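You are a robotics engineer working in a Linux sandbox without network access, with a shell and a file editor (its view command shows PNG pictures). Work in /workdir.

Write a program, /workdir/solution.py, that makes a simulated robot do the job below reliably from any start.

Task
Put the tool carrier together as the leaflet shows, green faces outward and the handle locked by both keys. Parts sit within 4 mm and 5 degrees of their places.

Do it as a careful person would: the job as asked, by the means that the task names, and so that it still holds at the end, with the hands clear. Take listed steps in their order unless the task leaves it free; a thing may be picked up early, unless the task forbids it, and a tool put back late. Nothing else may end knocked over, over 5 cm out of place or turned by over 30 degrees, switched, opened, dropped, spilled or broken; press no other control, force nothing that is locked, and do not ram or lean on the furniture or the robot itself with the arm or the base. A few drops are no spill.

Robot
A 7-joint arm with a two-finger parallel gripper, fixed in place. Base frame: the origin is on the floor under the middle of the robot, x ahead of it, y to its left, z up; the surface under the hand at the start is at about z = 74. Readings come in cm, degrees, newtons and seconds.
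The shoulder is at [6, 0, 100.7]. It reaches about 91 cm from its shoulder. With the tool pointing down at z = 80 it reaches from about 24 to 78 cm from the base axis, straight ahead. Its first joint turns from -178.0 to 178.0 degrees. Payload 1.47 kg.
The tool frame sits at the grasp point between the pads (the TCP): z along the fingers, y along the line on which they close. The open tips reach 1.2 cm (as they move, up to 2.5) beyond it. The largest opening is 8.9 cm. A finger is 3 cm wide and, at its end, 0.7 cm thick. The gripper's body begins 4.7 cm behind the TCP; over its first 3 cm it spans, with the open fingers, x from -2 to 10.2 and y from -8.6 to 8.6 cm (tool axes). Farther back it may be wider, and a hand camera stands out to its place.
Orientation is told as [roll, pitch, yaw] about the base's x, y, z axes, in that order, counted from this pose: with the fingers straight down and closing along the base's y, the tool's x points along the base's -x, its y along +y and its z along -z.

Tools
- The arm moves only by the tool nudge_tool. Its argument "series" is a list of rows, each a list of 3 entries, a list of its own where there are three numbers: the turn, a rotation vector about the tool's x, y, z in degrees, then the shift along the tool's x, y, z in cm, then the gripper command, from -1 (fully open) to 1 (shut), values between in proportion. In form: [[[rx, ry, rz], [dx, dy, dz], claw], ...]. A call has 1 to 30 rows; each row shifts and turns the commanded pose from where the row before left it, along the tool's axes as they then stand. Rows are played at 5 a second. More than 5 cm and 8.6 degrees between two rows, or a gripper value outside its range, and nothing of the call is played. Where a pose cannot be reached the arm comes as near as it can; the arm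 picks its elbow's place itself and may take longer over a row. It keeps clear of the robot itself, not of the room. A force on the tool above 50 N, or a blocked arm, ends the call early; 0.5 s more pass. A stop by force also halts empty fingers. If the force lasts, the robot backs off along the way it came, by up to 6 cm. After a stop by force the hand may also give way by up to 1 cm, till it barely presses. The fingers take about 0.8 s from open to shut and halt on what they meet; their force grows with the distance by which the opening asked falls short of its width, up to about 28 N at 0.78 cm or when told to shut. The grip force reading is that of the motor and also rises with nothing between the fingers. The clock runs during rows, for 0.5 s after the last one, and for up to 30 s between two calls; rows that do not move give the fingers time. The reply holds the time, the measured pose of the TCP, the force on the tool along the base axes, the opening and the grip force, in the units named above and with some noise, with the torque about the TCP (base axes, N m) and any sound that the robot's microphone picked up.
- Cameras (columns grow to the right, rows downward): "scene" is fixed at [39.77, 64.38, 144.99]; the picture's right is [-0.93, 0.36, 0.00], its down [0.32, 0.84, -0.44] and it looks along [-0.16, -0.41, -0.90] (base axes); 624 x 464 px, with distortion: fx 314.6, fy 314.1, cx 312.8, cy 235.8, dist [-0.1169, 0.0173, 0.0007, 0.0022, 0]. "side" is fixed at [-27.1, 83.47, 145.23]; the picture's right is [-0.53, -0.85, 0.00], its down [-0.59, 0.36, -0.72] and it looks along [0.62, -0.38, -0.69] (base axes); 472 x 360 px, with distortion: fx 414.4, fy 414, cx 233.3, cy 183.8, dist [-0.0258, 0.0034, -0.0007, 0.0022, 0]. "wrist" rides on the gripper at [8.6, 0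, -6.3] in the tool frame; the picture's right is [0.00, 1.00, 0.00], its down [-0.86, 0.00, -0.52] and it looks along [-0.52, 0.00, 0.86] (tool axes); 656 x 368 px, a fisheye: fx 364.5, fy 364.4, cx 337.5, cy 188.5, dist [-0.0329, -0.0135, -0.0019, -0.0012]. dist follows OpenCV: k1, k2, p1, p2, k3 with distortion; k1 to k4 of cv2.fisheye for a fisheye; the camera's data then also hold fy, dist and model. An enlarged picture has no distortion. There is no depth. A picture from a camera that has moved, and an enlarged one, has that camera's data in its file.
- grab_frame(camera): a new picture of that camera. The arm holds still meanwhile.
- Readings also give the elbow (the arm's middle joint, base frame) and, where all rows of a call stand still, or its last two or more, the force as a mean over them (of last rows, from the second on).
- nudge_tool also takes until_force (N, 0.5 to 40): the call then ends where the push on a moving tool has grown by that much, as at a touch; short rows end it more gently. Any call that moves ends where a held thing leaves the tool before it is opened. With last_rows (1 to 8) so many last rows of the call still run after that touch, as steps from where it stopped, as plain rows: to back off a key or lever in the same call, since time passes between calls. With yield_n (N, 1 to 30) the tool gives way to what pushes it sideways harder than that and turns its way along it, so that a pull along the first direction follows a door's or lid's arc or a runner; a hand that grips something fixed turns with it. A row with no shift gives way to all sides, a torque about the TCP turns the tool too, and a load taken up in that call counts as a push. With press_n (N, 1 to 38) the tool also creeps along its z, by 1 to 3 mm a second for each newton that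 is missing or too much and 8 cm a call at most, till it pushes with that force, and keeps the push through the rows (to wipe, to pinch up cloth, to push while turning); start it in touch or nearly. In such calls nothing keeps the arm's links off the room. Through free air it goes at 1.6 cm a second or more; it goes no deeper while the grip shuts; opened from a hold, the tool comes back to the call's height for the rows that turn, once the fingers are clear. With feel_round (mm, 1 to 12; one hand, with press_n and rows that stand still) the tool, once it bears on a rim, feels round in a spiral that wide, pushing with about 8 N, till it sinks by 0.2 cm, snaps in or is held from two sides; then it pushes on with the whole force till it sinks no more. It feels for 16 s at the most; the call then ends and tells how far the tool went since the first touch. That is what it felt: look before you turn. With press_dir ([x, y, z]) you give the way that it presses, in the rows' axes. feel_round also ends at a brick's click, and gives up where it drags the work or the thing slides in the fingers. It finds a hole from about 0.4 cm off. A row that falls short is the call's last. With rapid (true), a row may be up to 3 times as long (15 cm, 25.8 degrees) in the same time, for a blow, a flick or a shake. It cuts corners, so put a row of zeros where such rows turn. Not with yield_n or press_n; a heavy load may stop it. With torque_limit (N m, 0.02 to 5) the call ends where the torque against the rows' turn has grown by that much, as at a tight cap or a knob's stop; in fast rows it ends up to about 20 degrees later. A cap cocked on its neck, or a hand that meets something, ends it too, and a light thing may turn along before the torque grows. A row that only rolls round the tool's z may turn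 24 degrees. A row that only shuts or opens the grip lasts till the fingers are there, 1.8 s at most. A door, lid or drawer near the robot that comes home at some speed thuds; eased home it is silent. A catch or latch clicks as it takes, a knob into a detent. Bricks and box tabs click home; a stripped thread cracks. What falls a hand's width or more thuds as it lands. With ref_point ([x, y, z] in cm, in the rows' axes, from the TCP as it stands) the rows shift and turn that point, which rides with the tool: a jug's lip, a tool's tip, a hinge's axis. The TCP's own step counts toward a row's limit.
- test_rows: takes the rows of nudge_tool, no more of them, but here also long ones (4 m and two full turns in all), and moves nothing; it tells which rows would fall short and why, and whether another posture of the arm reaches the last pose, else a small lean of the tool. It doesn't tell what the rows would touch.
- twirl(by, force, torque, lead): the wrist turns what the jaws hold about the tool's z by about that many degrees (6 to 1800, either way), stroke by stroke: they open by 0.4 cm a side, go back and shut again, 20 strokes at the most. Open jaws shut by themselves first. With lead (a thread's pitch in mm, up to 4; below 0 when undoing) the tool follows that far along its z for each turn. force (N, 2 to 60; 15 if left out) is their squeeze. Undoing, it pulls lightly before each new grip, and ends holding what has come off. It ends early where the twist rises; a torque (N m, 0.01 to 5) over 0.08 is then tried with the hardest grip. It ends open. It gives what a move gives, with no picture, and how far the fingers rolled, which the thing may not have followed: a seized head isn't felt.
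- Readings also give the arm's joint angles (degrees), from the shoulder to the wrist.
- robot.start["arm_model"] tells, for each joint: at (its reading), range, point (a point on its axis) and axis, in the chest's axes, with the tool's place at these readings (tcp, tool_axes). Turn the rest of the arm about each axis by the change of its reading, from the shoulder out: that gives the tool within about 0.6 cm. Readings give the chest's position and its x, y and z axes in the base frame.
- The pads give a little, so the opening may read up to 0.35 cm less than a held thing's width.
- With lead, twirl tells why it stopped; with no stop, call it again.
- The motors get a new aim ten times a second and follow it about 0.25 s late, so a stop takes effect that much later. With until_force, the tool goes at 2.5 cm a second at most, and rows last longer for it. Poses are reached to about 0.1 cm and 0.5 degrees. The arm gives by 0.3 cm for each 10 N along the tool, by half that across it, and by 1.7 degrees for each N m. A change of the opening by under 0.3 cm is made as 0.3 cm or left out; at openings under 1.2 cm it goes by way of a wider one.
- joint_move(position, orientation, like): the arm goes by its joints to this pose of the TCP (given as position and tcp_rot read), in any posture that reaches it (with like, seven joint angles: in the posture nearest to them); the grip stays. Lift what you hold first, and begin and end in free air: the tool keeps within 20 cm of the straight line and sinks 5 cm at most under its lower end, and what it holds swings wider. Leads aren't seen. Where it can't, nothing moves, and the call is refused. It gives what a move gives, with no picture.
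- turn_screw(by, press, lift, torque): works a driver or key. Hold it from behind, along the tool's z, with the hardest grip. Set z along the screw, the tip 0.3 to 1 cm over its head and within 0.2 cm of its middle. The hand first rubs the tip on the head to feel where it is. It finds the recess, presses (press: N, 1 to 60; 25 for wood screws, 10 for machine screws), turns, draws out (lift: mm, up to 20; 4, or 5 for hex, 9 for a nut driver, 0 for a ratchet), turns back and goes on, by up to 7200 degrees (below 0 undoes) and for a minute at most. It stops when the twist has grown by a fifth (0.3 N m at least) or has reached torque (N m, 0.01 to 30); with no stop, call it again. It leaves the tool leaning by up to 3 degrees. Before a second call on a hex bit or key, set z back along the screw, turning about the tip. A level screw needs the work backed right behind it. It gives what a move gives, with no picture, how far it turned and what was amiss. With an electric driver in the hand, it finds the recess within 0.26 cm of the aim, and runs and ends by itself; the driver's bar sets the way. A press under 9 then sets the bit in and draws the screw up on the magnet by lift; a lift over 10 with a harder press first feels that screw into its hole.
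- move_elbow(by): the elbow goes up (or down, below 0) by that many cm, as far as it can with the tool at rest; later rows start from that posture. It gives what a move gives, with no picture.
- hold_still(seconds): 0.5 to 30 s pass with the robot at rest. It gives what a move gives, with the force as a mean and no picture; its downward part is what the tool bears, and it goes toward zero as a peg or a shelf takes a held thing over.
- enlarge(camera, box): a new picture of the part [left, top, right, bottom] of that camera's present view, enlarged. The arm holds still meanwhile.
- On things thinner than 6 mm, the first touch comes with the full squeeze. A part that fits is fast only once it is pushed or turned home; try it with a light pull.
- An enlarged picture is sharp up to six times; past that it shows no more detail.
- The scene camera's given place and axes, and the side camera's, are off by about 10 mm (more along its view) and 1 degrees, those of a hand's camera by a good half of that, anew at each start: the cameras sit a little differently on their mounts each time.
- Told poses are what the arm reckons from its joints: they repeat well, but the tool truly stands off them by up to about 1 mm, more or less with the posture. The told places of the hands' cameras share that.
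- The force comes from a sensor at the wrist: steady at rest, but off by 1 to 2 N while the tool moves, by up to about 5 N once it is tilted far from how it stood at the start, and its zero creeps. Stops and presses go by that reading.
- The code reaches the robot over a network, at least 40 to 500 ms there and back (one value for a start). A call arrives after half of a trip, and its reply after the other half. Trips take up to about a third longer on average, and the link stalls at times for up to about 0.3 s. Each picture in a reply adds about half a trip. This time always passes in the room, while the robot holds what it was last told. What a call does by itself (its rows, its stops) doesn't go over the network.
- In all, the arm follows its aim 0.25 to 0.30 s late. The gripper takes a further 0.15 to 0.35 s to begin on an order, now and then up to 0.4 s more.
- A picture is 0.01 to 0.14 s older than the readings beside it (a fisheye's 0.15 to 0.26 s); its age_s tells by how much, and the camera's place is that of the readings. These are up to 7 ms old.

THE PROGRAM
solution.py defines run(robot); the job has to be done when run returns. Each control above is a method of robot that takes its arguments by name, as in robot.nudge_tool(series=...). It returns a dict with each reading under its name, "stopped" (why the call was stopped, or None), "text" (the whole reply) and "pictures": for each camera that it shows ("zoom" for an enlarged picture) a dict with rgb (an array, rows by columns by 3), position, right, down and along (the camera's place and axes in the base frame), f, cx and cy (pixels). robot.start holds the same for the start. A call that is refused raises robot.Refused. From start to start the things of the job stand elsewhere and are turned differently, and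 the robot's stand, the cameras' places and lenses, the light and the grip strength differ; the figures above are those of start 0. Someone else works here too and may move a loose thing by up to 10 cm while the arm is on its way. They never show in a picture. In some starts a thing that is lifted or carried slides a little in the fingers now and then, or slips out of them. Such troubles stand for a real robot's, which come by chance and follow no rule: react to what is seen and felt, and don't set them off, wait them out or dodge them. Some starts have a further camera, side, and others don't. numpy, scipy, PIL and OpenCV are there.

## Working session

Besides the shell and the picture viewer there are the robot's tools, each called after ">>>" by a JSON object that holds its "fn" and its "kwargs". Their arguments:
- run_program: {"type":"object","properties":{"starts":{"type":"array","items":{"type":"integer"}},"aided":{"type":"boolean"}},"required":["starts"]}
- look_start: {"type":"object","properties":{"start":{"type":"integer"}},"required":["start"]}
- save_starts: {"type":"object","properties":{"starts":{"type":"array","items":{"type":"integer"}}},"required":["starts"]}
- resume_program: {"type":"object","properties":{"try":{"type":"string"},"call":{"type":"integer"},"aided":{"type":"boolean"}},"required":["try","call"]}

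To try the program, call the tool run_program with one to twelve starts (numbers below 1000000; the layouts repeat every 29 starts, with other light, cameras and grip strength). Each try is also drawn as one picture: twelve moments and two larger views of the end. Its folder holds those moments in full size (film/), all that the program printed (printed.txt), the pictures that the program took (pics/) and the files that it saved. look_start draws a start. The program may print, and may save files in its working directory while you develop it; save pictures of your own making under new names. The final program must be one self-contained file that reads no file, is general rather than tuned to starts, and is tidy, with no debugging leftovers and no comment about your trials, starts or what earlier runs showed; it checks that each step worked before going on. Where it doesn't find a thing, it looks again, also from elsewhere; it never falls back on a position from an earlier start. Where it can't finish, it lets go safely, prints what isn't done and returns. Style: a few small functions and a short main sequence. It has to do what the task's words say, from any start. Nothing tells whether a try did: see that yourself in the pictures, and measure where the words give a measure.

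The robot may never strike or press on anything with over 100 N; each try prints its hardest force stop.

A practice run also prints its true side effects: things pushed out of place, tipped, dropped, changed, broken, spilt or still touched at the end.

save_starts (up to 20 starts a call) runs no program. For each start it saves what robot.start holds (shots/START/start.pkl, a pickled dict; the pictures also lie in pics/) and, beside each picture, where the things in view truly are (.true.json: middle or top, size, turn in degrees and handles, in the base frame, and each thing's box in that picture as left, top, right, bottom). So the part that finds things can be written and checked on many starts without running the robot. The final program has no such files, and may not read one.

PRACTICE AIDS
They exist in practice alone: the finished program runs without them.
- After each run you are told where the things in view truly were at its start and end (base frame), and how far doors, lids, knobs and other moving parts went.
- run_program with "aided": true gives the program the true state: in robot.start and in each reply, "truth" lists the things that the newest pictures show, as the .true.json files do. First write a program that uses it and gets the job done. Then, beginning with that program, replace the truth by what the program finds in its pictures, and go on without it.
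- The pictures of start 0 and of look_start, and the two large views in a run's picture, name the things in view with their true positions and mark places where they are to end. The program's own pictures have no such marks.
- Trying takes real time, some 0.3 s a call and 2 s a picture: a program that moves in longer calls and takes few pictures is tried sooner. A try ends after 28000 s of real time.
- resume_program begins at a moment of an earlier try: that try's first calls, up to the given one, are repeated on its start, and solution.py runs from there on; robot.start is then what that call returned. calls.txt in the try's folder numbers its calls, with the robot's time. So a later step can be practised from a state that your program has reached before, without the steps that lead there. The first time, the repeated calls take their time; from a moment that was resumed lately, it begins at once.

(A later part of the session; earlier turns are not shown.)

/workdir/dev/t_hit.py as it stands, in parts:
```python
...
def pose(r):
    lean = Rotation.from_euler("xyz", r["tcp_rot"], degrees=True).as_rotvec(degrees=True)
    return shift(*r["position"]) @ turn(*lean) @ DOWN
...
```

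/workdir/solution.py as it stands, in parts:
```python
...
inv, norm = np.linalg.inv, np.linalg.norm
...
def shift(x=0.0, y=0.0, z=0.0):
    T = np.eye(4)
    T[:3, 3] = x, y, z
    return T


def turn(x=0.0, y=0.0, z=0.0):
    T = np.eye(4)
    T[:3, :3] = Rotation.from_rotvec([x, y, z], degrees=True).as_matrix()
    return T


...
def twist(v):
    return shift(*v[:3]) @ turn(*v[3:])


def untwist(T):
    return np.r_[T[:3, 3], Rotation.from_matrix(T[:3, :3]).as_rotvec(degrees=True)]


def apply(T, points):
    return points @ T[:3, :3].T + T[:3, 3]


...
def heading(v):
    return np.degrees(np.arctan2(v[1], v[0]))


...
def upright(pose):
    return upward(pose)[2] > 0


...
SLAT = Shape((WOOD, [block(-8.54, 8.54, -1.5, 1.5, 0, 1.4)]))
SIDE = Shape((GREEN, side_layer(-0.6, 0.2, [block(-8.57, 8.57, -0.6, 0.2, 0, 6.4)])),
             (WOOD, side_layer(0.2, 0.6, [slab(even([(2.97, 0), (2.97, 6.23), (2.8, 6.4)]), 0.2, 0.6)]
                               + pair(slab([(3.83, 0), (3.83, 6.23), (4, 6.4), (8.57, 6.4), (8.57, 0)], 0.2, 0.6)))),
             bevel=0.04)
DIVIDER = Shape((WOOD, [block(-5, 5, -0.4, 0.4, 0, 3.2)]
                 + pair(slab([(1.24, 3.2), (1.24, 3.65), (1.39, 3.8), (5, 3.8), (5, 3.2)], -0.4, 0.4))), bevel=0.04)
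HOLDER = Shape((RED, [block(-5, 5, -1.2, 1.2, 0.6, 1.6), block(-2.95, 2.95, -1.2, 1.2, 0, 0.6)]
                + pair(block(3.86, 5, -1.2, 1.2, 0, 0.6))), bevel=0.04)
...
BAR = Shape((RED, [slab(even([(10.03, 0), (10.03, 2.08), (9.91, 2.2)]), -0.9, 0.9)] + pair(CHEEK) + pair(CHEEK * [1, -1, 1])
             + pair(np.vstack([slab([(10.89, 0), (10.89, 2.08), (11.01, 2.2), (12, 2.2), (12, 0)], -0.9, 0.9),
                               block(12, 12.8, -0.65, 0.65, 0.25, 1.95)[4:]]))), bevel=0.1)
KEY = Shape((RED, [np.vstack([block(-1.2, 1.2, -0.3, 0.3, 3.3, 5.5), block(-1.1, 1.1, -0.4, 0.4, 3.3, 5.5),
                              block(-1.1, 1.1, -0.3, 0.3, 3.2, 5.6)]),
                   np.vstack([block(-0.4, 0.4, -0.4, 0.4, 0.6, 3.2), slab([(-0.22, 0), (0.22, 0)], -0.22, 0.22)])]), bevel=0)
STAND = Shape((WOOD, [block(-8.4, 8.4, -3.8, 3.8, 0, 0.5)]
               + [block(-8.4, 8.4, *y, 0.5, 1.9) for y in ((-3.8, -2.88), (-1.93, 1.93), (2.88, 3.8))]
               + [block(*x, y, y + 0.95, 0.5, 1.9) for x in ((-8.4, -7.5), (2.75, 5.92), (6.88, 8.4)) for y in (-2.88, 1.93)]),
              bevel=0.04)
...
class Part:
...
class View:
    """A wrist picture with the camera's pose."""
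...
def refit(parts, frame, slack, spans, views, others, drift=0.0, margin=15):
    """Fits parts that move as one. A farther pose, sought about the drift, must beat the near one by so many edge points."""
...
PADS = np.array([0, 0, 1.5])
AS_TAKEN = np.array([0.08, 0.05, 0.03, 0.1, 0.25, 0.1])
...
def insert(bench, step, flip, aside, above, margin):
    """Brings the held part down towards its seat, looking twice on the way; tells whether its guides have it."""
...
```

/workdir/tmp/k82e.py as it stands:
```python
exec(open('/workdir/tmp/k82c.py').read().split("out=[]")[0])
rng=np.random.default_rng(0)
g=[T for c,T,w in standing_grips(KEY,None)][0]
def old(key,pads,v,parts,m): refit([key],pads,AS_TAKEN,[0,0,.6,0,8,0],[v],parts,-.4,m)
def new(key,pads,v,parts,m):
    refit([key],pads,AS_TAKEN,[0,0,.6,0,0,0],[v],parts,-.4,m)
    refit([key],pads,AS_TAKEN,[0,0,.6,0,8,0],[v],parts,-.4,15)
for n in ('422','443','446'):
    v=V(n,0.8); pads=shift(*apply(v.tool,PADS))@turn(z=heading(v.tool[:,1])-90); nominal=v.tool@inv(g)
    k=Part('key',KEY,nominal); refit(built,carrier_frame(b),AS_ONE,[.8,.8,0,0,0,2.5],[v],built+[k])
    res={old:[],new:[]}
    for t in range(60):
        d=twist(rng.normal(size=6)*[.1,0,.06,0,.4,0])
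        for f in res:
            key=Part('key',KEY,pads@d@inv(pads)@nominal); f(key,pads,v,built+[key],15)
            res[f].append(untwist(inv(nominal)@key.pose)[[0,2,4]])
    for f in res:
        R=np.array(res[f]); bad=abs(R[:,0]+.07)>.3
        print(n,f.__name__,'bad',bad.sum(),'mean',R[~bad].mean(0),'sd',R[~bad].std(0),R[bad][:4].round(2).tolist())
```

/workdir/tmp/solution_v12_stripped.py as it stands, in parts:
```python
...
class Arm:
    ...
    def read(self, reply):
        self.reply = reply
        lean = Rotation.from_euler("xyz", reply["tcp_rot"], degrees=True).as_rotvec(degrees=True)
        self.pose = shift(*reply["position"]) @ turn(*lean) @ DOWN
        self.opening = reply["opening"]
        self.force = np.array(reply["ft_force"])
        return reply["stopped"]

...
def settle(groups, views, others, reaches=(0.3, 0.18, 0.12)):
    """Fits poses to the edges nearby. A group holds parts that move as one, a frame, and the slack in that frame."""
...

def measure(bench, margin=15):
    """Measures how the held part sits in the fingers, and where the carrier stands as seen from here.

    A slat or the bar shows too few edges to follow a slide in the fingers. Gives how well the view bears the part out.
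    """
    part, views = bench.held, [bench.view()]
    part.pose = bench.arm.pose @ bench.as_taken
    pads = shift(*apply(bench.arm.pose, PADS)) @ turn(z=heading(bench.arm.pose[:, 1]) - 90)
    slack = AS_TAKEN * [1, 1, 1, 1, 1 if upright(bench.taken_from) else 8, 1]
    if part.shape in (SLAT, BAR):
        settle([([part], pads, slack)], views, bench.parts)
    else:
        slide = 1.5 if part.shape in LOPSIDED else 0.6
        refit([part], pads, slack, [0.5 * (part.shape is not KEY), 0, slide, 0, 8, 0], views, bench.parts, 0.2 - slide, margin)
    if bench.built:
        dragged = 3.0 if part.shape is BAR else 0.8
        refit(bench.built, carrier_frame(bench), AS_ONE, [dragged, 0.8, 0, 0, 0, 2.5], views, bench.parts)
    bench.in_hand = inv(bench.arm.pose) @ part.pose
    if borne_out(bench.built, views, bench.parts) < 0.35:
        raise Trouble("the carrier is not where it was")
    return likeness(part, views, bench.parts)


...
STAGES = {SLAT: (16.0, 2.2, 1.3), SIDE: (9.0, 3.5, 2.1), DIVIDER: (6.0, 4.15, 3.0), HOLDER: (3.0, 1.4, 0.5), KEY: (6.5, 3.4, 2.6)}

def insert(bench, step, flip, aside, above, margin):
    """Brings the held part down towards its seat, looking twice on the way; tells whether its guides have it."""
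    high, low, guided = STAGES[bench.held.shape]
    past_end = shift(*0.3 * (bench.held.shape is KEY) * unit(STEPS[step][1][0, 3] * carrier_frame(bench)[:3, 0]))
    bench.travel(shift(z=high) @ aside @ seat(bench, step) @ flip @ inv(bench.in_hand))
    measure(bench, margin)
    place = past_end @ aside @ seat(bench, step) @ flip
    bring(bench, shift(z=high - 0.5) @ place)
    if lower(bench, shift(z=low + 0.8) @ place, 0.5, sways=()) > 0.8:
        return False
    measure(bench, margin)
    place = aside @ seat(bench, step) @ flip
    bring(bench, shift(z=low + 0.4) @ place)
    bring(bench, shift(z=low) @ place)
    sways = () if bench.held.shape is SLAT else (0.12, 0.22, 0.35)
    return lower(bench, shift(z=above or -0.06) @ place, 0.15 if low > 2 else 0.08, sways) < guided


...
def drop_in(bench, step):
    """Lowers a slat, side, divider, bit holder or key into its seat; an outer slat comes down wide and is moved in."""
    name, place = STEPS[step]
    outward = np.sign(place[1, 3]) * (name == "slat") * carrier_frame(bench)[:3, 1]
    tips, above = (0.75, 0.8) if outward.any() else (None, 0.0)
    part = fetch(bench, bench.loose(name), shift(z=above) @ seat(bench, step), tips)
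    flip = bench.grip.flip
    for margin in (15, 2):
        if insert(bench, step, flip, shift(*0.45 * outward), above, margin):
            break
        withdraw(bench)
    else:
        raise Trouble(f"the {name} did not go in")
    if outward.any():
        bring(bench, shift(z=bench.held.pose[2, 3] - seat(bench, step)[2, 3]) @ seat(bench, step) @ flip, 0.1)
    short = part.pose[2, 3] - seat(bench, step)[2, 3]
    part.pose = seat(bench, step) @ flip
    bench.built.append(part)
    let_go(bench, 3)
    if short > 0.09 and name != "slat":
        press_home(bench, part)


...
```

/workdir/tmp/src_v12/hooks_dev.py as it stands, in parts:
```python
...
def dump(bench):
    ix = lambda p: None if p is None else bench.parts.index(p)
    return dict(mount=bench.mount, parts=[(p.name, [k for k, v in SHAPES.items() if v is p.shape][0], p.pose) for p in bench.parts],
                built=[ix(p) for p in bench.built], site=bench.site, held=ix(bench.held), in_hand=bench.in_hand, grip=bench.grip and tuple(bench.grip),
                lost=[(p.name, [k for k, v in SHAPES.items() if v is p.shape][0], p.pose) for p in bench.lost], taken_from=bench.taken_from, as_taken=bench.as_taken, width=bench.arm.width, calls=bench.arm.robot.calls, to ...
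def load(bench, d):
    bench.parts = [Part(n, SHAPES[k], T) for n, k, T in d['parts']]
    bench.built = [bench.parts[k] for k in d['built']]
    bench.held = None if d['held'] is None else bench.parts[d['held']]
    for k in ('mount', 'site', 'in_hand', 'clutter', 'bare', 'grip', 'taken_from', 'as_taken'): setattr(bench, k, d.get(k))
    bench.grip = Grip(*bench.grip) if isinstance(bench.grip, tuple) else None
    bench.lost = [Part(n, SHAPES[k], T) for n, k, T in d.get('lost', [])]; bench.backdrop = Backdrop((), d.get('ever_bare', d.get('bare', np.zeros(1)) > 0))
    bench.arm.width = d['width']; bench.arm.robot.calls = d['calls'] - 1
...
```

```bash
cd /workdir && cat > tmp/keyset.py <<'EOF'
import glob,re,pickle
out=[]
for f in sorted(glob.glob('/workdir/runs/05*/log.txt')+glob.glob('/workdir/runs/06*/log.txt')):
    cur=None; run=f.rsplit('/',1)[0]
    for l in open(f):
        if l.startswith('pick '): cur=l.split()[1]
        m=re.match(r'  measure .*#(\d+)',l)
        if m and cur=='key':
            try: d=pickle.load(open(run+'/snap%03d.pkl'%int(m.group(1)),'rb'))
            except Exception as e: continue
            if d['held'] is None or d['parts'][d['held']][1]!='KEY': continue
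            out.append((run.split('/')[-1],int(m.group(1)),d))
print(len(out)); pickle.dump(out,open('/workdir/tmp/keyset.pkl','wb'))
EOF
python3 tmp/keyset.py
cat > tmp/keytest.py <<'EOF'
import sys,pickle,os
os.environ['OMP_NUM_THREADS']='1';os.environ['OPENBLAS_NUM_THREADS']='1'
sys.path.insert(0,'/workdir')
from solution import *
import solution as S
from multiprocessing import Pool
cv2.setNumThreads(1)
np.set_printoptions(precision=2,suppress=True,linewidth=170)
SH={k:getattr(S,k) for k in 'END SLAT SIDE DIVIDER HOLDER BAR KEY STAND'.split()}
D=pickle.load(open('/workdir/tmp/keyset.pkl','rb'))
def old(key,pads,v,parts,slack): refit([key],pads,slack,[0,0,.6,0,8,0],[v],parts,-.4,15)
def two(m):
    def f(key,pads,v,parts,slack):
        refit([key],pads,slack,[0,0,.6,0,0,0],[v],parts,-.4,m)
        refit([key],pads,slack,[0,0,.6,0,8,0],[v],parts,-.4,15)
    return f
def only(m):
    def f(key,pads,v,parts,slack): refit([key],pads,slack,[0,0,.6,0,0,0],[v],parts,-.4,m)
    return f
F={'old':old,'two15':two(15),'two5':two(5),'only5':only(5),'only0':only(0)}
def job(i):
    run,k,d=D[i]; T=d['told']; rng=np.random.default_rng(i)
    v=View(dict(rgb=cv2.imdecode(d['jpg'],1),f=d['f'],cx=d['c'][0],cy=d['c'][1],right=T[:3,0],down=T[:3,1],along=T[:3,2],position=T[:3,3]),d['opening'],d['mount'])
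    parts=[Part(n,SH[s],P) for n,s,P in d['parts']]; key=parts[d['held']]
    tool=d['tool']; pads=shift(*apply(tool,PADS))@turn(z=heading(tool[:,1])-90)
    up=upright(d['taken_from']); slack=AS_TAKEN*[1,1,1,1,1 if up else 8,1]
    taken=tool@d['as_taken']; got=key.pose.copy()
    slid=(got-taken)[2,3]
    res={}
    for dz in (0,.3,.55,.8):
        n=twist(rng.normal(size=6)*[.04,0,.03,0,.2,0]*(dz>0))
        start=shift(z=dz+slid*(dz>0))@pads@n@inv(pads)@taken
        for name,f in F.items():
            key.pose=start.copy(); f(key,pads,v,parts,slack)
            res[dz,name]=np.r_[(key.pose[:3,3]-taken[:3,3])@pads[:3,:3],untwist(inv(pads)@key.pose@inv(taken)@pads)[4]]
    return run,k,up,slid,res
if __name__=='__main__':
    R=Pool(2).map(job,range(len(D)))
    pickle.dump(R,open('/workdir/tmp/keyres.pkl','wb'))
    for dz in (0,.3,.55,.8):
        for name in F:
            A=np.array([r[4][dz,name] for r in R if r[2]])
            print(dz,name.ljust(6),'n',len(A),'|x|>.2',(abs(A[:,0])>.2).sum(),'>.3',(abs(A[:,0])>.3).sum(),'>.5',(abs(A[:,0])>.5).sum(),'sd x %.3f'%A[:,0].std(),'mean %.3f'%A[:,0].mean(),'pitch>3',(abs(A[:,3])>3).sum())
    for r in R:
        if not r[2]: print(r[0],r[1],*[r[4][0,n] for n in F])
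EOF
time python3 tmp/keytest.py
```

```text
294
0 old    n 200 |x|>.2 1 >.3 0 >.5 0 sd x 0.081 mean 0.003 pitch>3 0
0 two15  n 200 |x|>.2 1 >.3 0 >.5 0 sd x 0.089 mean 0.005 pitch>3 0
0 two5   n 200 |x|>.2 0 >.3 0 >.5 0 sd x 0.085 mean 0.008 pitch>3 0
0 only5  n 200 |x|>.2 0 >.3 0 >.5 0 sd x 0.076 mean 0.008 pitch>3 0
0 only0  n 200 |x|>.2 0 >.3 0 >.5 0 sd x 0.067 mean 0.009 pitch>3 0
0.3 old    n 200 |x|>.2 7 >.3 1 >.5 0 sd x 0.088 mean -0.035 pitch>3 1
0.3 two15  n 200 |x|>.2 8 >.3 0 >.5 0 sd x 0.087 mean -0.033 pitch>3 0
0.3 two5   n 200 |x|>.2 2 >.3 0 >.5 0 sd x 0.065 mean -0.001 pitch>3 0
0.3 only5  n 200 |x|>.2 0 >.3 0 >.5 0 sd x 0.054 mean 0.002 pitch>3 0
0.3 only0  n 200 |x|>.2 0 >.3 0 >.5 0 sd x 0.048 mean 0.006 pitch>3 0
0.55 old    n 200 |x|>.2 9 >.3 1 >.5 1 sd x 0.104 mean -0.029 pitch>3 2
0.55 two15  n 200 |x|>.2 10 >.3 2 >.5 0 sd x 0.082 mean -0.018 pitch>3 0
0.55 two5   n 200 |x|>.2 3 >.3 1 >.5 0 sd x 0.067 mean -0.001 pitch>3 0
0.55 only5  n 200 |x|>.2 1 >.3 0 >.5 0 sd x 0.057 mean 0.002 pitch>3 0
0.55 only0  n 200 |x|>.2 0 >.3 0 >.5 0 sd x 0.051 mean 0.007 pitch>3 0
0.8 old    n 200 |x|>.2 5 >.3 1 >.5 0 sd x 0.075 mean -0.004 pitch>3 2
0.8 two15  n 200 |x|>.2 2 >.3 0 >.5 0 sd x 0.060 mean 0.003 pitch>3 0
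0.8 two5   n 200 |x|>.2 1 >.3 0 >.5 0 sd x 0.056 mean 0.005 pitch>3 0
0.8 only5  n 200 |x|>.2 0 >.3 0 >.5 0 sd x 0.047 mean 0.007 pitch>3 0
0.8 only0  n 200 |x|>.2 0 >.3 0 >.5 0 sd x 0.047 mean 0.007 pitch>3 0
057_start59 102 [ 0.09  0.05  0.01 -0.98] [ 0.12  0.06  0.01 -1.54] [-0.03  0.07  0.36  0.55] [0.01 0.06 0.36 0.52] [0.01 0.06 0.36 0.52]
057_start59 105 [ 0.19  0.01  0.1  -2.68] [ 0.2   0.01  0.11 -2.71] [ 0.2   0.01  0.11 -2.71] [ 0.19  0.01  0.1  -2.68] [ 0.08  0.01  0.11 -0.66]
057_start59 106 [ 0.24 -0.01  0.12 -3.54] [ 0.24 -0.02  0.13 -3.66] [ 0.24 -0.02  0.13 -3.66] [ 0.24 -0.01  0.12 -3.54] [ 0.24 -0.01  0.12 -3.54]
058_start63 86 [ 0.15  0.02  0.12 -1.04] [ 0.18  0.07  0.11 -0.81] [ 0.18  0.07  0.11 -0.81] [ 0.15  0.02  0.12 -1.04] [ 0.15  0.02  0.12 -1.04]
058_start63 89 [ 0.04 -0.01  0.07  0.94] [ 0.05 -0.01  0.07  0.94] [ 0.05 -0.01  0.07  0.94] [ 0.04 -0.01  0.07  0.94] [ 0.04 -0.01  0.07  0.94]
058_start63 92 [-0.01 -0.01  0.06  0.89] [-0.01 -0.01  0.06  1.01] [-0.01 -0.01  0.06  1.01] [-0.01 -0.01  0.06  0.89] [-0.01 -0.01  0.06  0.89]
058_start63 95 [-0.01 -0.03  0.06  0.96] [-0.01 -0.03  0.07  1.1 ] [-0.01 -0.03  0.07  1.1 ] [-0.01 -0.03  0.06  0.96] [-0.01 -0.03  0.06  0.96]
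058_start63 98 [-0.   -0.03  0.05  0.83] [-0.   -0.03  0.06  0.92] [-0.   -0.03  0.06  0.92] [-0.   -0.03  0.05  0.83] [ 0.02 -0.03  0.01  0.61]
058_start63 101 [-0.02 -0.01  0.02  0.42] [-0.02 -0.01  0.02  0.51] [-0.02 -0.01  0.02  0.51] [-0.02 -0.01  0.02  0.42] [-0.02 -0.01  0.02  0.42]
058_start63 104 [-0.04 -0.01  0.05  0.86] [-0.04 -0.01  0.06  1.09] [-0.04 -0.01  0.06  1.09] [-0.04 -0.01  0.05  0.86] [ 0.01 -0.01 -0.03  0.44]
058_start63 107 [-0.   -0.03  0.06  0.88] [-0.   -0.04  0.06  0.98] [-0.   -0.04  0.06  0.98] [-0.   -0.03  0.06  0.88] [-0.   -0.03  0.06  0.88]
058_start63 110 [-0.03  0.02  0.06  1.04] [-0.04  0.02  0.08  1.31] [-0.04  0.02  0.08  1.31] [-0.03  0.02  0.06  1.04] [ 0.02  0.02 -0.02  0.6 ]
058_start63 113 [-0.01 -0.    0.07  1.13] [-0.01 -0.    0.08  1.31] [-0.01 -0.    0.08  1.31] [-0.01 -0.    0.07  1.13] [ 0.03 -0.01  0.01  0.76]
058_start63 117 [ 0.04 -0.04  0.01 -0.03] [ 0.05 -0.05  0.01 -0.14] [ 0.05 -0.05  0.01 -0.14] [ 0.04 -0.04  0.01 -0.03] [ 0.   -0.04  0.08  0.32]
058_start63 120 [ 0.04 -0.01  0.01 -0.1 ] [ 0.04 -0.02  0.   -0.22] [ 0.04 -0.02  0.   -0.22] [ 0.04 -0.01  0.01 -0.1 ] [ 0.04 -0.01  0.01 -0.1 ]
058_start63 123 [ 0.03 -0.04  0.01 -0.04] [ 0.03 -0.05  0.01 -0.1 ] [ 0.03 -0.05  0.01 -0.1 ] [ 0.03 -0.04  0.01 -0.04] [ 0.03 -0.04  0.01 -0.04]
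058_start63 126 [ 0.02 -0.02 -0.01 -0.34] [ 0.02 -0.02 -0.02 -0.45] [ 0.02 -0.02 -0.02 -0.45] [ 0.02 -0.02 -0.01 -0.34] [ 0.02 -0.02 -0.01 -0.34]
058_start63 129 [ 0.02 -0.03 -0.   -0.2 ] [ 0.02 -0.03 -0.01 -0.3 ] [ 0.02 -0.03 -0.01 -0.3 ] [ 0.02 -0.03 -0.   -0.2 ] [ 0.02 -0.03 -0.   -0.2 ]
058_start63 132 [-0.03 -0.03 -0.07 -0.89] [-0.04 -0.03 -0.07 -0.96] [-0.04 -0.03 -0.07 -0.96] [-0.03 -0.03 -0.07 -0.89] [-0.03 -0.03 -0.07 -0.89]
058_start63 135 [-0.   -0.05 -0.01 -0.28] [-0.01 -0.06 -0.01 -0.35] [-0.01 -0.06 -0.01 -0.35] [-0.   -0.05 -0.01 -0.28] [-0.   -0.05 -0.01 -0.28]
058_start63 138 [ 0.07 -0.07  0.   -0.3 ] [ 0.09 -0.07 -0.02 -0.72] [ 0.09 -0.07 -0.02 -0.72] [ 0.07 -0.07  0.   -0.3 ] [ 0.07 -0.07  0.   -0.3 ]
058_start63 141 [ 0.01 -0.05 -0.   -0.14] [ 0.01 -0.06 -0.   -0.22] [ 0.01 -0.06 -0.   -0.22] [ 0.01 -0.05 -0.   -0.14] [ 0.01 -0.05 -0.   -0.14]
058_start63 144 [ 0.03 -0.03  0.02  0.16] [ 0.03 -0.03  0.02  0.12] [ 0.03 -0.03  0.02  0.12] [ 0.03 -0.03  0.02  0.16] [ 0.03 -0.03  0.02  0.16]
058_start63 148 [ 0.   -0.02 -0.04 -0.49] [ 0.01 -0.02 -0.05 -0.63] [ 0.01 -0.02 -0.05 -0.63] [ 0.   -0.02 -0.04 -0.49] [ 0.   -0.02 -0.04 -0.49]
058_start63 151 [-0.02 -0.03  0.04  0.68] [-0.02 -0.03  0.05  0.82] [-0.02 -0.03  0.05  0.82] [-0.02 -0.03  0.04  0.68] [-0.02 -0.03  0.04  0.68]
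058_start63 154 [-0.02 -0.01  0.02  0.38] [-0.02 -0.01  0.03  0.47] [-0.02 -0.01  0.03  0.47] [-0.02 -0.01  0.02  0.38] [-0.02 -0.01  0.02  0.38]
058_start63 157 [-0.02 -0.03  0.05  0.85] [-0.02 -0.04  0.06  0.96] [-0.02 -0.04  0.06  0.96] [-0.02 -0.03  0.05  0.85] [ 0.01 -0.04 -0.    0.52]
058_start63 160 [-0.   -0.03  0.03  0.43] [-0.   -0.03  0.03  0.48] [-0.   -0.03  0.03  0.48] [-0.   -0.03  0.03  0.43] [-0.   -0.03  0.03  0.43]
058_start63 163 [-0.04 -0.01  0.05  0.86] [-0.04 -0.01  0.06  1.1 ] [-0.04 -0.01  0.06  1.1 ] [-0.04 -0.01  0.05  0.86] [ 0.01 -0.01 -0.03  0.45]
058_start63 166 [-0.02 -0.02  0.04  0.63] [-0.02 -0.02  0.04  0.75] [-0.02 -0.02  0.04  0.75] [-0.02 -0.02  0.04  0.63] [-0.02 -0.02  0.04  0.63]
058_start63 169 [-0.02 -0.03  0.01  0.25] [-0.03 -0.03  0.01  0.32] [-0.03 -0.03  0.01  0.32] [-0.02 -0.03  0.01  0.25] [-0.02 -0.03  0.01  0.25]
058_start63 172 [-0.03  0.    0.04  0.69] [-0.03  0.    0.05  0.87] [-0.03  0.    0.05  0.87] [-0.03  0.    0.04  0.69] [-0.03  0.    0.04  0.69]
058_start63 175 [-0.04 -0.03  0.02  0.37] [-0.04 -0.03  0.03  0.52] [-0.04 -0.03  0.03  0.52] [-0.04 -0.03  0.02  0.37] [-0.04 -0.03  0.02  0.37]
058_start63 179 [ 0.03 -0.03  0.05  0.62] [ 0.04 -0.03  0.05  0.62] [ 0.04 -0.03  0.05  0.62] [ 0.03 -0.03  0.05  0.62] [ 0.03 -0.03  0.05  0.62]
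058_start63 182 [-0.02 -0.02  0.04  0.67] [-0.02 -0.03  0.04  0.77] [-0.02 -0.03  0.04  0.77] [-0.02 -0.02  0.04  0.67] [ 0.01 -0.02 -0.    0.44]
058_start63 185 [ 0.02 -0.03  0.04  0.54] [ 0.02 -0.03  0.04  0.52] [ 0.02 -0.03  0.04  0.52] [ 0.02 -0.03  0.04  0.54] [ 0.02 -0.03  0.04  0.54]
058_start63 188 [ 0.04 -0.01  0.06  0.78] [ 0.05 -0.01  0.06  0.76] [ 0.05 -0.01  0.06  0.76] [ 0.04 -0.01  0.06  0.78] [ 0.04 -0.01  0.06  0.78]
058_start63 191 [ 0.07 -0.01  0.05  0.53] [ 0.08 -0.01  0.04  0.42] [ 0.08 -0.01  0.04  0.42] [ 0.07 -0.01  0.05  0.53] [ 0.07 -0.01  0.05  0.53]
058_start63 194 [-0.06 -0.01 -0.    0.14] [-0.06 -0.01  0.01  0.35] [-0.06 -0.01  0.01  0.35] [-0.06 -0.01 -0.    0.14] [-0.06 -0.01 -0.    0.14]
058_start63 197 [-0.03 -0.02  0.05  0.8 ] [-0.03 -0.02  0.05  0.94] [-0.03 -0.02  0.05  0.94] [-0.03 -0.02  0.05  0.8 ] [-0.03 -0.02  0.05  0.8 ]
058_start63 200 [ 0.03 -0.03  0.04  0.55] [ 0.03 -0.03  0.04  0.54] [ 0.03 -0.03  0.04  0.54] [ 0.03 -0.03  0.04  0.55] [ 0.03 -0.03  0.04  0.55]
058_start63 203 [-0.02 -0.04  0.06  0.9 ] [-0.02 -0.04  0.06  1.06] [-0.02 -0.04  0.06  1.06] [-0.02 -0.04  0.06  0.9 ] [-0.02 -0.04  0.06  0.9 ]
058_start63 206 [0.06 0.01 0.06 0.76] [0.06 0.01 0.06 0.7 ] [0.06 0.01 0.06 0.7 ] [0.06 0.01 0.06 0.76] [0.06 0.01 0.06 0.76]
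058_start63 210 [-0.01 -0.04  0.03  0.45] [-0.01 -0.04  0.03  0.52] [-0.01 -0.04  0.03  0.52] [-0.01 -0.04  0.03  0.45] [-0.01 -0.04  0.03  0.45]
058_start63 213 [ 0.01 -0.06  0.02  0.16] [ 0.01 -0.07  0.02  0.13] [ 0.01 -0.07  0.02  0.13] [ 0.01 -0.06  0.02  0.16] [ 0.01 -0.06  0.02  0.16]
058_start63 216 [ 0.01 -0.05  0.04  0.52] [ 0.01 -0.05  0.04  0.53] [ 0.01 -0.05  0.04  0.53] [ 0.01 -0.05  0.04  0.52] [ 0.01 -0.05  0.04  0.52]
058_start63 219 [-0.   -0.08  0.01  0.18] [-0.01 -0.08  0.02  0.19] [-0.01 -0.08  0.02  0.19] [-0.   -0.08  0.01  0.18] [-0.   -0.08  0.01  0.18]
058_start63 222 [ 0.02 -0.07  0.02  0.18] [ 0.02 -0.07  0.02  0.13] [ 0.02 -0.07  0.02  0.13] [ 0.02 -0.07  0.02  0.18] [ 0.02 -0.07  0.02  0.18]
058_start63 225 [-0.03 -0.06  0.03  0.44] [-0.03 -0.07  0.03  0.54] [-0.03 -0.07  0.03  0.54] [-0.03 -0.06  0.03  0.44] [-0.03 -0.06  0.03  0.44]
058_start63 228 [ 0.   -0.03  0.03  0.44] [ 0.   -0.03  0.03  0.48] [ 0.   -0.03  0.03  0.48] [ 0.   -0.03  0.03  0.44] [ 0.   -0.03  0.03  0.44]
058_start63 231 [ 0.03 -0.06  0.02  0.1 ] [ 0.03 -0.07  0.01  0.01] [ 0.03 -0.07  0.01  0.01] [ 0.03 -0.06  0.02  0.1 ] [ 0.03 -0.06  0.02  0.1 ]
058_start63 234 [-0.   -0.03  0.02  0.33] [-0.01 -0.03  0.03  0.38] [-0.01 -0.03  0.03  0.38] [-0.   -0.03  0.02  0.33] [-0.   -0.03  0.02  0.33]
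058_start63 237 [-0.   -0.07  0.02  0.28] [-0.   -0.07  0.02  0.29] [-0.   -0.07  0.02  0.29] [-0.   -0.07  0.02  0.28] [-0.   -0.07  0.02  0.28]
058_start63 241 [ 0.03 -0.   -0.01 -0.28] [ 0.04 -0.   -0.02 -0.41] [ 0.04 -0.   -0.02 -0.41] [ 0.03 -0.   -0.01 -0.28] [ 0.03 -0.   -0.01 -0.28]
058_start63 244 [ 0.01 -0.   -0.02 -0.33] [ 0.01 -0.   -0.02 -0.4 ] [ 0.01 -0.   -0.02 -0.4 ] [ 0.01 -0.   -0.02 -0.33] [ 0.01 -0.   -0.02 -0.33]
058_start63 247 [-0.01 -0.02  0.    0.03] [-0.02 -0.02  0.    0.07] [-0.02 -0.02  0.    0.07] [-0.01 -0.02  0.    0.03] [-0.01 -0.02  0.    0.03]
058_start63 250 [-0.04 -0.02 -0.01 -0.02] [-0.05 -0.02  0.    0.09] [-0.05 -0.02  0.    0.09] [-0.04 -0.02 -0.01 -0.02] [-0.04 -0.02 -0.01 -0.02]
058_start63 253 [ 0.05  0.02  0.   -0.15] [ 0.05  0.02 -0.   -0.26] [ 0.05  0.02 -0.   -0.26] [ 0.05  0.02  0.   -0.15] [ 0.05  0.02  0.   -0.15]
058_start63 256 [0.01 0.02 0.05 0.77] [0.01 0.02 0.05 0.83] [0.01 0.02 0.05 0.83] [0.01 0.02 0.05 0.77] [0.01 0.02 0.05 0.77]
058_start63 259 [ 0.   -0.01 -0.02 -0.28] [ 0.   -0.01 -0.02 -0.34] [ 0.   -0.01 -0.02 -0.34] [ 0.   -0.01 -0.02 -0.28] [ 0.   -0.01 -0.02 -0.28]
058_start63 262 [0.01 0.02 0.02 0.32] [0.01 0.02 0.03 0.35] [0.01 0.02 0.03 0.35] [0.01 0.02 0.02 0.32] [0.01 0.02 0.02 0.32]
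058_start63 265 [ 0. -0.  0. -0.] [ 0.   -0.    0.   -0.01] [ 0.   -0.    0.   -0.01] [ 0. -0.  0. -0.] [ 0. -0.  0. -0.]
058_start63 268 [0.02 0.   0.07 0.92] [0.02 0.   0.07 1.02] [0.02 0.   0.07 1.02] [0.02 0.   0.07 0.92] [0.02 0.   0.07 0.92]
058_start63 272 [-0.03 -0.04  0.02  0.35] [-0.03 -0.05  0.02  0.46] [-0.03 -0.05  0.02  0.46] [-0.03 -0.04  0.02  0.35] [-0.01 -0.04 -0.02  0.16]
058_start63 275 [-0.04 -0.03  0.03  0.54] [-0.05 -0.03  0.03  0.72] [-0.05 -0.03  0.03  0.72] [-0.04 -0.03  0.03  0.54] [-0.04 -0.03  0.03  0.54]
058_start63 278 [-0.   -0.06  0.04  0.54] [-0.   -0.06  0.04  0.58] [-0.   -0.06  0.04  0.58] [-0.   -0.06  0.04  0.54] [-0.   -0.06  0.04  0.54]
058_start63 281 [-0.   -0.02  0.04  0.64] [ 0.   -0.02  0.04  0.7 ] [ 0.   -0.02  0.04  0.7 ] [-0.   -0.02  0.04  0.64] [-0.   -0.02  0.04  0.64]
058_start63 284 [-0.01 -0.03  0.04  0.56] [-0.01 -0.04  0.04  0.61] [-0.01 -0.04  0.04  0.61] [-0.01 -0.03  0.04  0.56] [-0.01 -0.03  0.04  0.56]
058_start63 287 [-0.06 -0.02 -0.04 -0.33] [-0.07 -0.02 -0.03 -0.21] [-0.07 -0.02 -0.03 -0.21] [-0.06 -0.02 -0.04 -0.33] [-0.06 -0.02 -0.04 -0.33]
058_start63 290 [-0.03 -0.05  0.02  0.42] [-0.03 -0.05  0.02  0.51] [-0.03 -0.05  0.02  0.51] [-0.03 -0.05  0.02  0.42] [-0.03 -0.05  0.02  0.42]
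058_start63 293 [-0.01 -0.05  0.03  0.4 ] [-0.01 -0.06  0.03  0.48] [-0.01 -0.06  0.03  0.48] [-0.01 -0.05  0.03  0.4 ] [-0.01 -0.05  0.03  0.4 ]
058_start63 296 [-0.01 -0.05  0.05  0.7 ] [-0.01 -0.06  0.05  0.8 ] [-0.01 -0.06  0.05  0.8 ] [-0.01 -0.05  0.05  0.7 ] [-0.01 -0.05  0.05  0.7 ]
058_start63 299 [-0.01 -0.04  0.05  0.86] [-0.01 -0.04  0.06  0.98] [-0.01 -0.04  0.06  0.98] [-0.01 -0.04  0.05  0.86] [-0.01 -0.04  0.05  0.86]
058_start63 303 [ 0.05 -0.03  0.04  0.37] [ 0.06 -0.04  0.04  0.29] [ 0.06 -0.04  0.04  0.29] [ 0.05 -0.03  0.04  0.37] [ 0.05 -0.03  0.04  0.37]
058_start63 306 [ 0.03 -0.02  0.01  0.07] [ 0.03 -0.02  0.01  0.01] [ 0.03 -0.02  0.01  0.01] [ 0.03 -0.02  0.01  0.07] [ 0.03 -0.02  0.01  0.07]
058_start63 309 [ 0.01 -0.01  0.   -0.05] [ 0.01 -0.01  0.   -0.07] [ 0.01 -0.01  0.   -0.07] [ 0.01 -0.01  0.   -0.05] [ 0.01 -0.01  0.   -0.05]
058_start63 312 [ 0.   -0.01 -0.03 -0.49] [ 0.   -0.01 -0.03 -0.57] [ 0.   -0.01 -0.03 -0.57] [ 0.   -0.01 -0.03 -0.49] [ 0.   -0.01 -0.03 -0.49]
058_start63 315 [ 0.01 -0.03  0.01  0.  ] [ 0.01 -0.03  0.01 -0.02] [ 0.01 -0.03  0.01 -0.02] [ 0.01 -0.03  0.01  0.  ] [ 0.01 -0.03  0.01  0.  ]
058_start63 318 [ 0.03 -0.01  0.02  0.13] [ 0.03 -0.01  0.01  0.06] [ 0.03 -0.01  0.01  0.06] [ 0.03 -0.01  0.02  0.13] [ 0.03 -0.01  0.02  0.13]
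058_start63 321 [0.   0.   0.   0.02] [0.   0.   0.   0.03] [0.   0.   0.   0.03] [0.   0.   0.   0.02] [0.   0.   0.   0.02]
058_start63 324 [ 0.04 -0.02 -0.   -0.18] [ 0.04 -0.02 -0.   -0.27] [ 0.04 -0.02 -0.   -0.27] [ 0.04 -0.02 -0.   -0.18] [ 0.04 -0.02 -0.   -0.18]
058_start63 327 [ 0.01 -0.   -0.   -0.13] [ 0.01 -0.01 -0.   -0.16] [ 0.01 -0.01 -0.   -0.16] [ 0.01 -0.   -0.   -0.13] [ 0.01 -0.   -0.   -0.13]
058_start63 330 [ 0.08 -0.04  0.01 -0.17] [ 0.09 -0.04 -0.   -0.44] [ 0.09 -0.04 -0.   -0.44] [ 0.08 -0.04  0.01 -0.17] [ 0.08 -0.04  0.01 -0.17]
058_start63 334 [-0.04 -0.02 -0.07 -0.79] [-0.05 -0.02 -0.07 -0.79] [-0.05 -0.02 -0.07 -0.79] [-0.04 -0.02 -0.07 -0.79] [-0.04 -0.02 -0.07 -0.79]
058_start63 337 [ 0.   -0.02  0.04  0.6 ] [ 0.01 -0.02  0.04  0.65] [ 0.01 -0.02  0.04  0.65] [ 0.   -0.02  0.04  0.6 ] [ 0.   -0.02  0.04  0.6 ]
058_start63 340 [-0.   -0.06  0.04  0.53] [-0.   -0.06  0.04  0.59] [-0.   -0.06  0.04  0.59] [-0.   -0.06  0.04  0.53] [-0.   -0.06  0.04  0.53]
058_start63 343 [-0.02 -0.02  0.06  0.92] [-0.02 -0.03  0.06  1.09] [-0.02 -0.03  0.06  1.09] [-0.02 -0.02  0.06  0.92] [ 0.02 -0.03 -0.01  0.57]
058_start63 346 [ 0.02 -0.02  0.02  0.21] [ 0.02 -0.02  0.02  0.16] [ 0.02 -0.02  0.02  0.16] [ 0.02 -0.02  0.02  0.21] [ 0.02 -0.02  0.02  0.21]
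058_start63 349 [-0.01 -0.02  0.01  0.1 ] [-0.01 -0.02  0.01  0.13] [-0.01 -0.02  0.01  0.13] [-0.01 -0.02  0.01  0.1 ] [-0.01 -0.02  0.01  0.1 ]
058_start63 352 [-0.   -0.02  0.01  0.13] [-0.   -0.02  0.01  0.16] [-0.   -0.02  0.01  0.16] [-0.   -0.02  0.01  0.13] [-0.   -0.02  0.01  0.13]
058_start63 355 [ 0.05 -0.02  0.04  0.37] [ 0.05 -0.03  0.03  0.29] [ 0.05 -0.03  0.03  0.29] [ 0.05 -0.02  0.04  0.37] [ 0.05 -0.02  0.04  0.37]
058_start63 358 [ 0.01 -0.04  0.04  0.51] [ 0.01 -0.05  0.04  0.54] [ 0.01 -0.05  0.04  0.54] [ 0.01 -0.04  0.04  0.51] [ 0.01 -0.04  0.04  0.51]
058_start63 361 [-0.02 -0.04  0.02  0.39] [-0.02 -0.04  0.03  0.46] [-0.02 -0.04  0.03  0.46] [-0.02 -0.04  0.02  0.39] [-0.02 -0.04  0.02  0.39]
059_start63 9 [ 0.   -0.    0.    0.14] [ 0.01 -0.    0.    0.09] [ 0.01 -0.    0.    0.09] [ 0.   -0.    0.    0.14] [ 0.   -0.    0.    0.14]
real	2m42.124s
user	5m2.423s
sys	0m4.378s
```

```bash
cd /workdir && grep -n "measure(" src/*.py && python3 - <<'EOF'
p='/workdir/src/60_work.py'; s=open(p).read()
def rep(a,b,n=1):
    global s
    assert s.count(a)==n,(a,s.count(a)); s=s.replace(a,b)
rep('def measure(bench, margin=15):','def measure(bench, margin=15, untouched=False):')
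rep('''        settle([([part], pads, slack)], views, bench.parts)
    else:
        slide = 1.5''','''        settle([([part], pads, slack)], views, bench.parts)
    elif part.shape is KEY and untouched and upright(bench.taken_from):
        # A key that has slid looks much like one that has turned, but it hangs straight until it meets something.
        refit([part], pads, slack, [0, 0, 0.6, 0, 0, 0], views, bench.parts, -0.4, 0)
    else:
        slide = 1.5''')
rep('def insert(bench, step, flip, aside, above, margin):','def insert(bench, step, flip, aside, above, untouched):')
rep('''    high, low, guided = STAGES[bench.held.shape]
    past_end''','''    high, low, guided = STAGES[bench.held.shape]
    margin = 15 if untouched else 2
    past_end''')
rep('    measure(bench, margin)\n','    measure(bench, margin, untouched)\n',2)
rep('''    for margin in (15, 2):
        if insert(bench, step, flip, shift(*0.45 * outward), above, margin):''','''    for untouched in (True, False):
        if insert(bench, step, flip, shift(*0.45 * outward), above, untouched):''')
open(p,'w').write(s)
EOF
python3 dev/strip.py; diff tmp/solution_v12_stripped.py solution.py; grep -n "insert(" solution.py
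sed -i 's/^def new(key,pads,v,parts,m):/def new(key,pads,v,parts,m): refit([key],pads,AS_TAKEN,[0,0,.6,0,0,0],[v],parts,-.4,0)\ndef unused(key,pads,v,parts,m):/' tmp/k82e.py; python3 tmp/k82e.py
```

```text
src/60_work.py:227:def measure(bench, margin=15):
src/60_work.py:295:    measure(bench)
src/60_work.py:551:    measure(bench, margin)
src/60_work.py:556:    measure(bench, margin)
src/60_work.py:645:        if measure(bench) < 0.5 and caught and mouth == MOUTHS[0]:
src/hooks_bar.py:11:    measure(bench); measure(bench)
src/hooks_bar.py:14:        bring(bench, drawn(23.0, dy, dz)); measure(bench)
src/hooks_bar.py:19:        measure(bench)
src/hooks_bar.py:23:        bring(bench, drawn(23.3, dy, dz), 0.5); measure(bench)
2065 lines; longest 131
1571c1571
< def measure(bench, margin=15):
---
> def measure(bench, margin=15, untouched=False):
1581a1582,1584
>     elif part.shape is KEY and untouched and upright(bench.taken_from):
>         # A key that has slid looks much like one that has turned, but it hangs straight until it meets something.
>         refit([part], pads, slack, [0, 0, 0.6, 0, 0, 0], views, bench.parts, -0.4, 0)
1877c1880
< def insert(bench, step, flip, aside, above, margin):
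---
> def insert(bench, step, flip, aside, above, untouched):
1879a1883
>     margin = 15 if untouched else 2
1882c1886
<     measure(bench, margin)
---
>     measure(bench, margin, untouched)
1887c1891
<     measure(bench, margin)
---
>     measure(bench, margin, untouched)
1912,1913c1916,1917
<     for margin in (15, 2):
<         if insert(bench, step, flip, shift(*0.45 * outward), above, margin):
---
>     for untouched in (True, False):
>         if insert(bench, step, flip, shift(*0.45 * outward), above, untouched):
1880:def insert(bench, step, flip, aside, above, untouched):
1917:        if insert(bench, step, flip, shift(*0.45 * outward), above, untouched):
422 old bad 0 mean [-0.11 -0.03  0.09] sd [0.04 0.06 0.63] []
422 new bad 1 mean [-0.1  -0.03 -0.02] sd [0.05 0.06 0.34] [[0.28, -0.72, -0.34]]
443 old bad 0 mean [-0.05 -0.83  0.42] sd [0.03 0.06 0.38] []
443 new bad 0 mean [-0.04 -0.82  0.06] sd [0.05 0.05 0.38] []
446 old bad 2 mean [-0.09 -0.79  0.4 ] sd [0.03 0.06 0.32] [[-0.52, -0.04, 2.26], [-0.43, -0.23, 4.47]]
446 new bad 0 mean [-0.08 -0.78  0.02] sd [0.05 0.05 0.33] []
```

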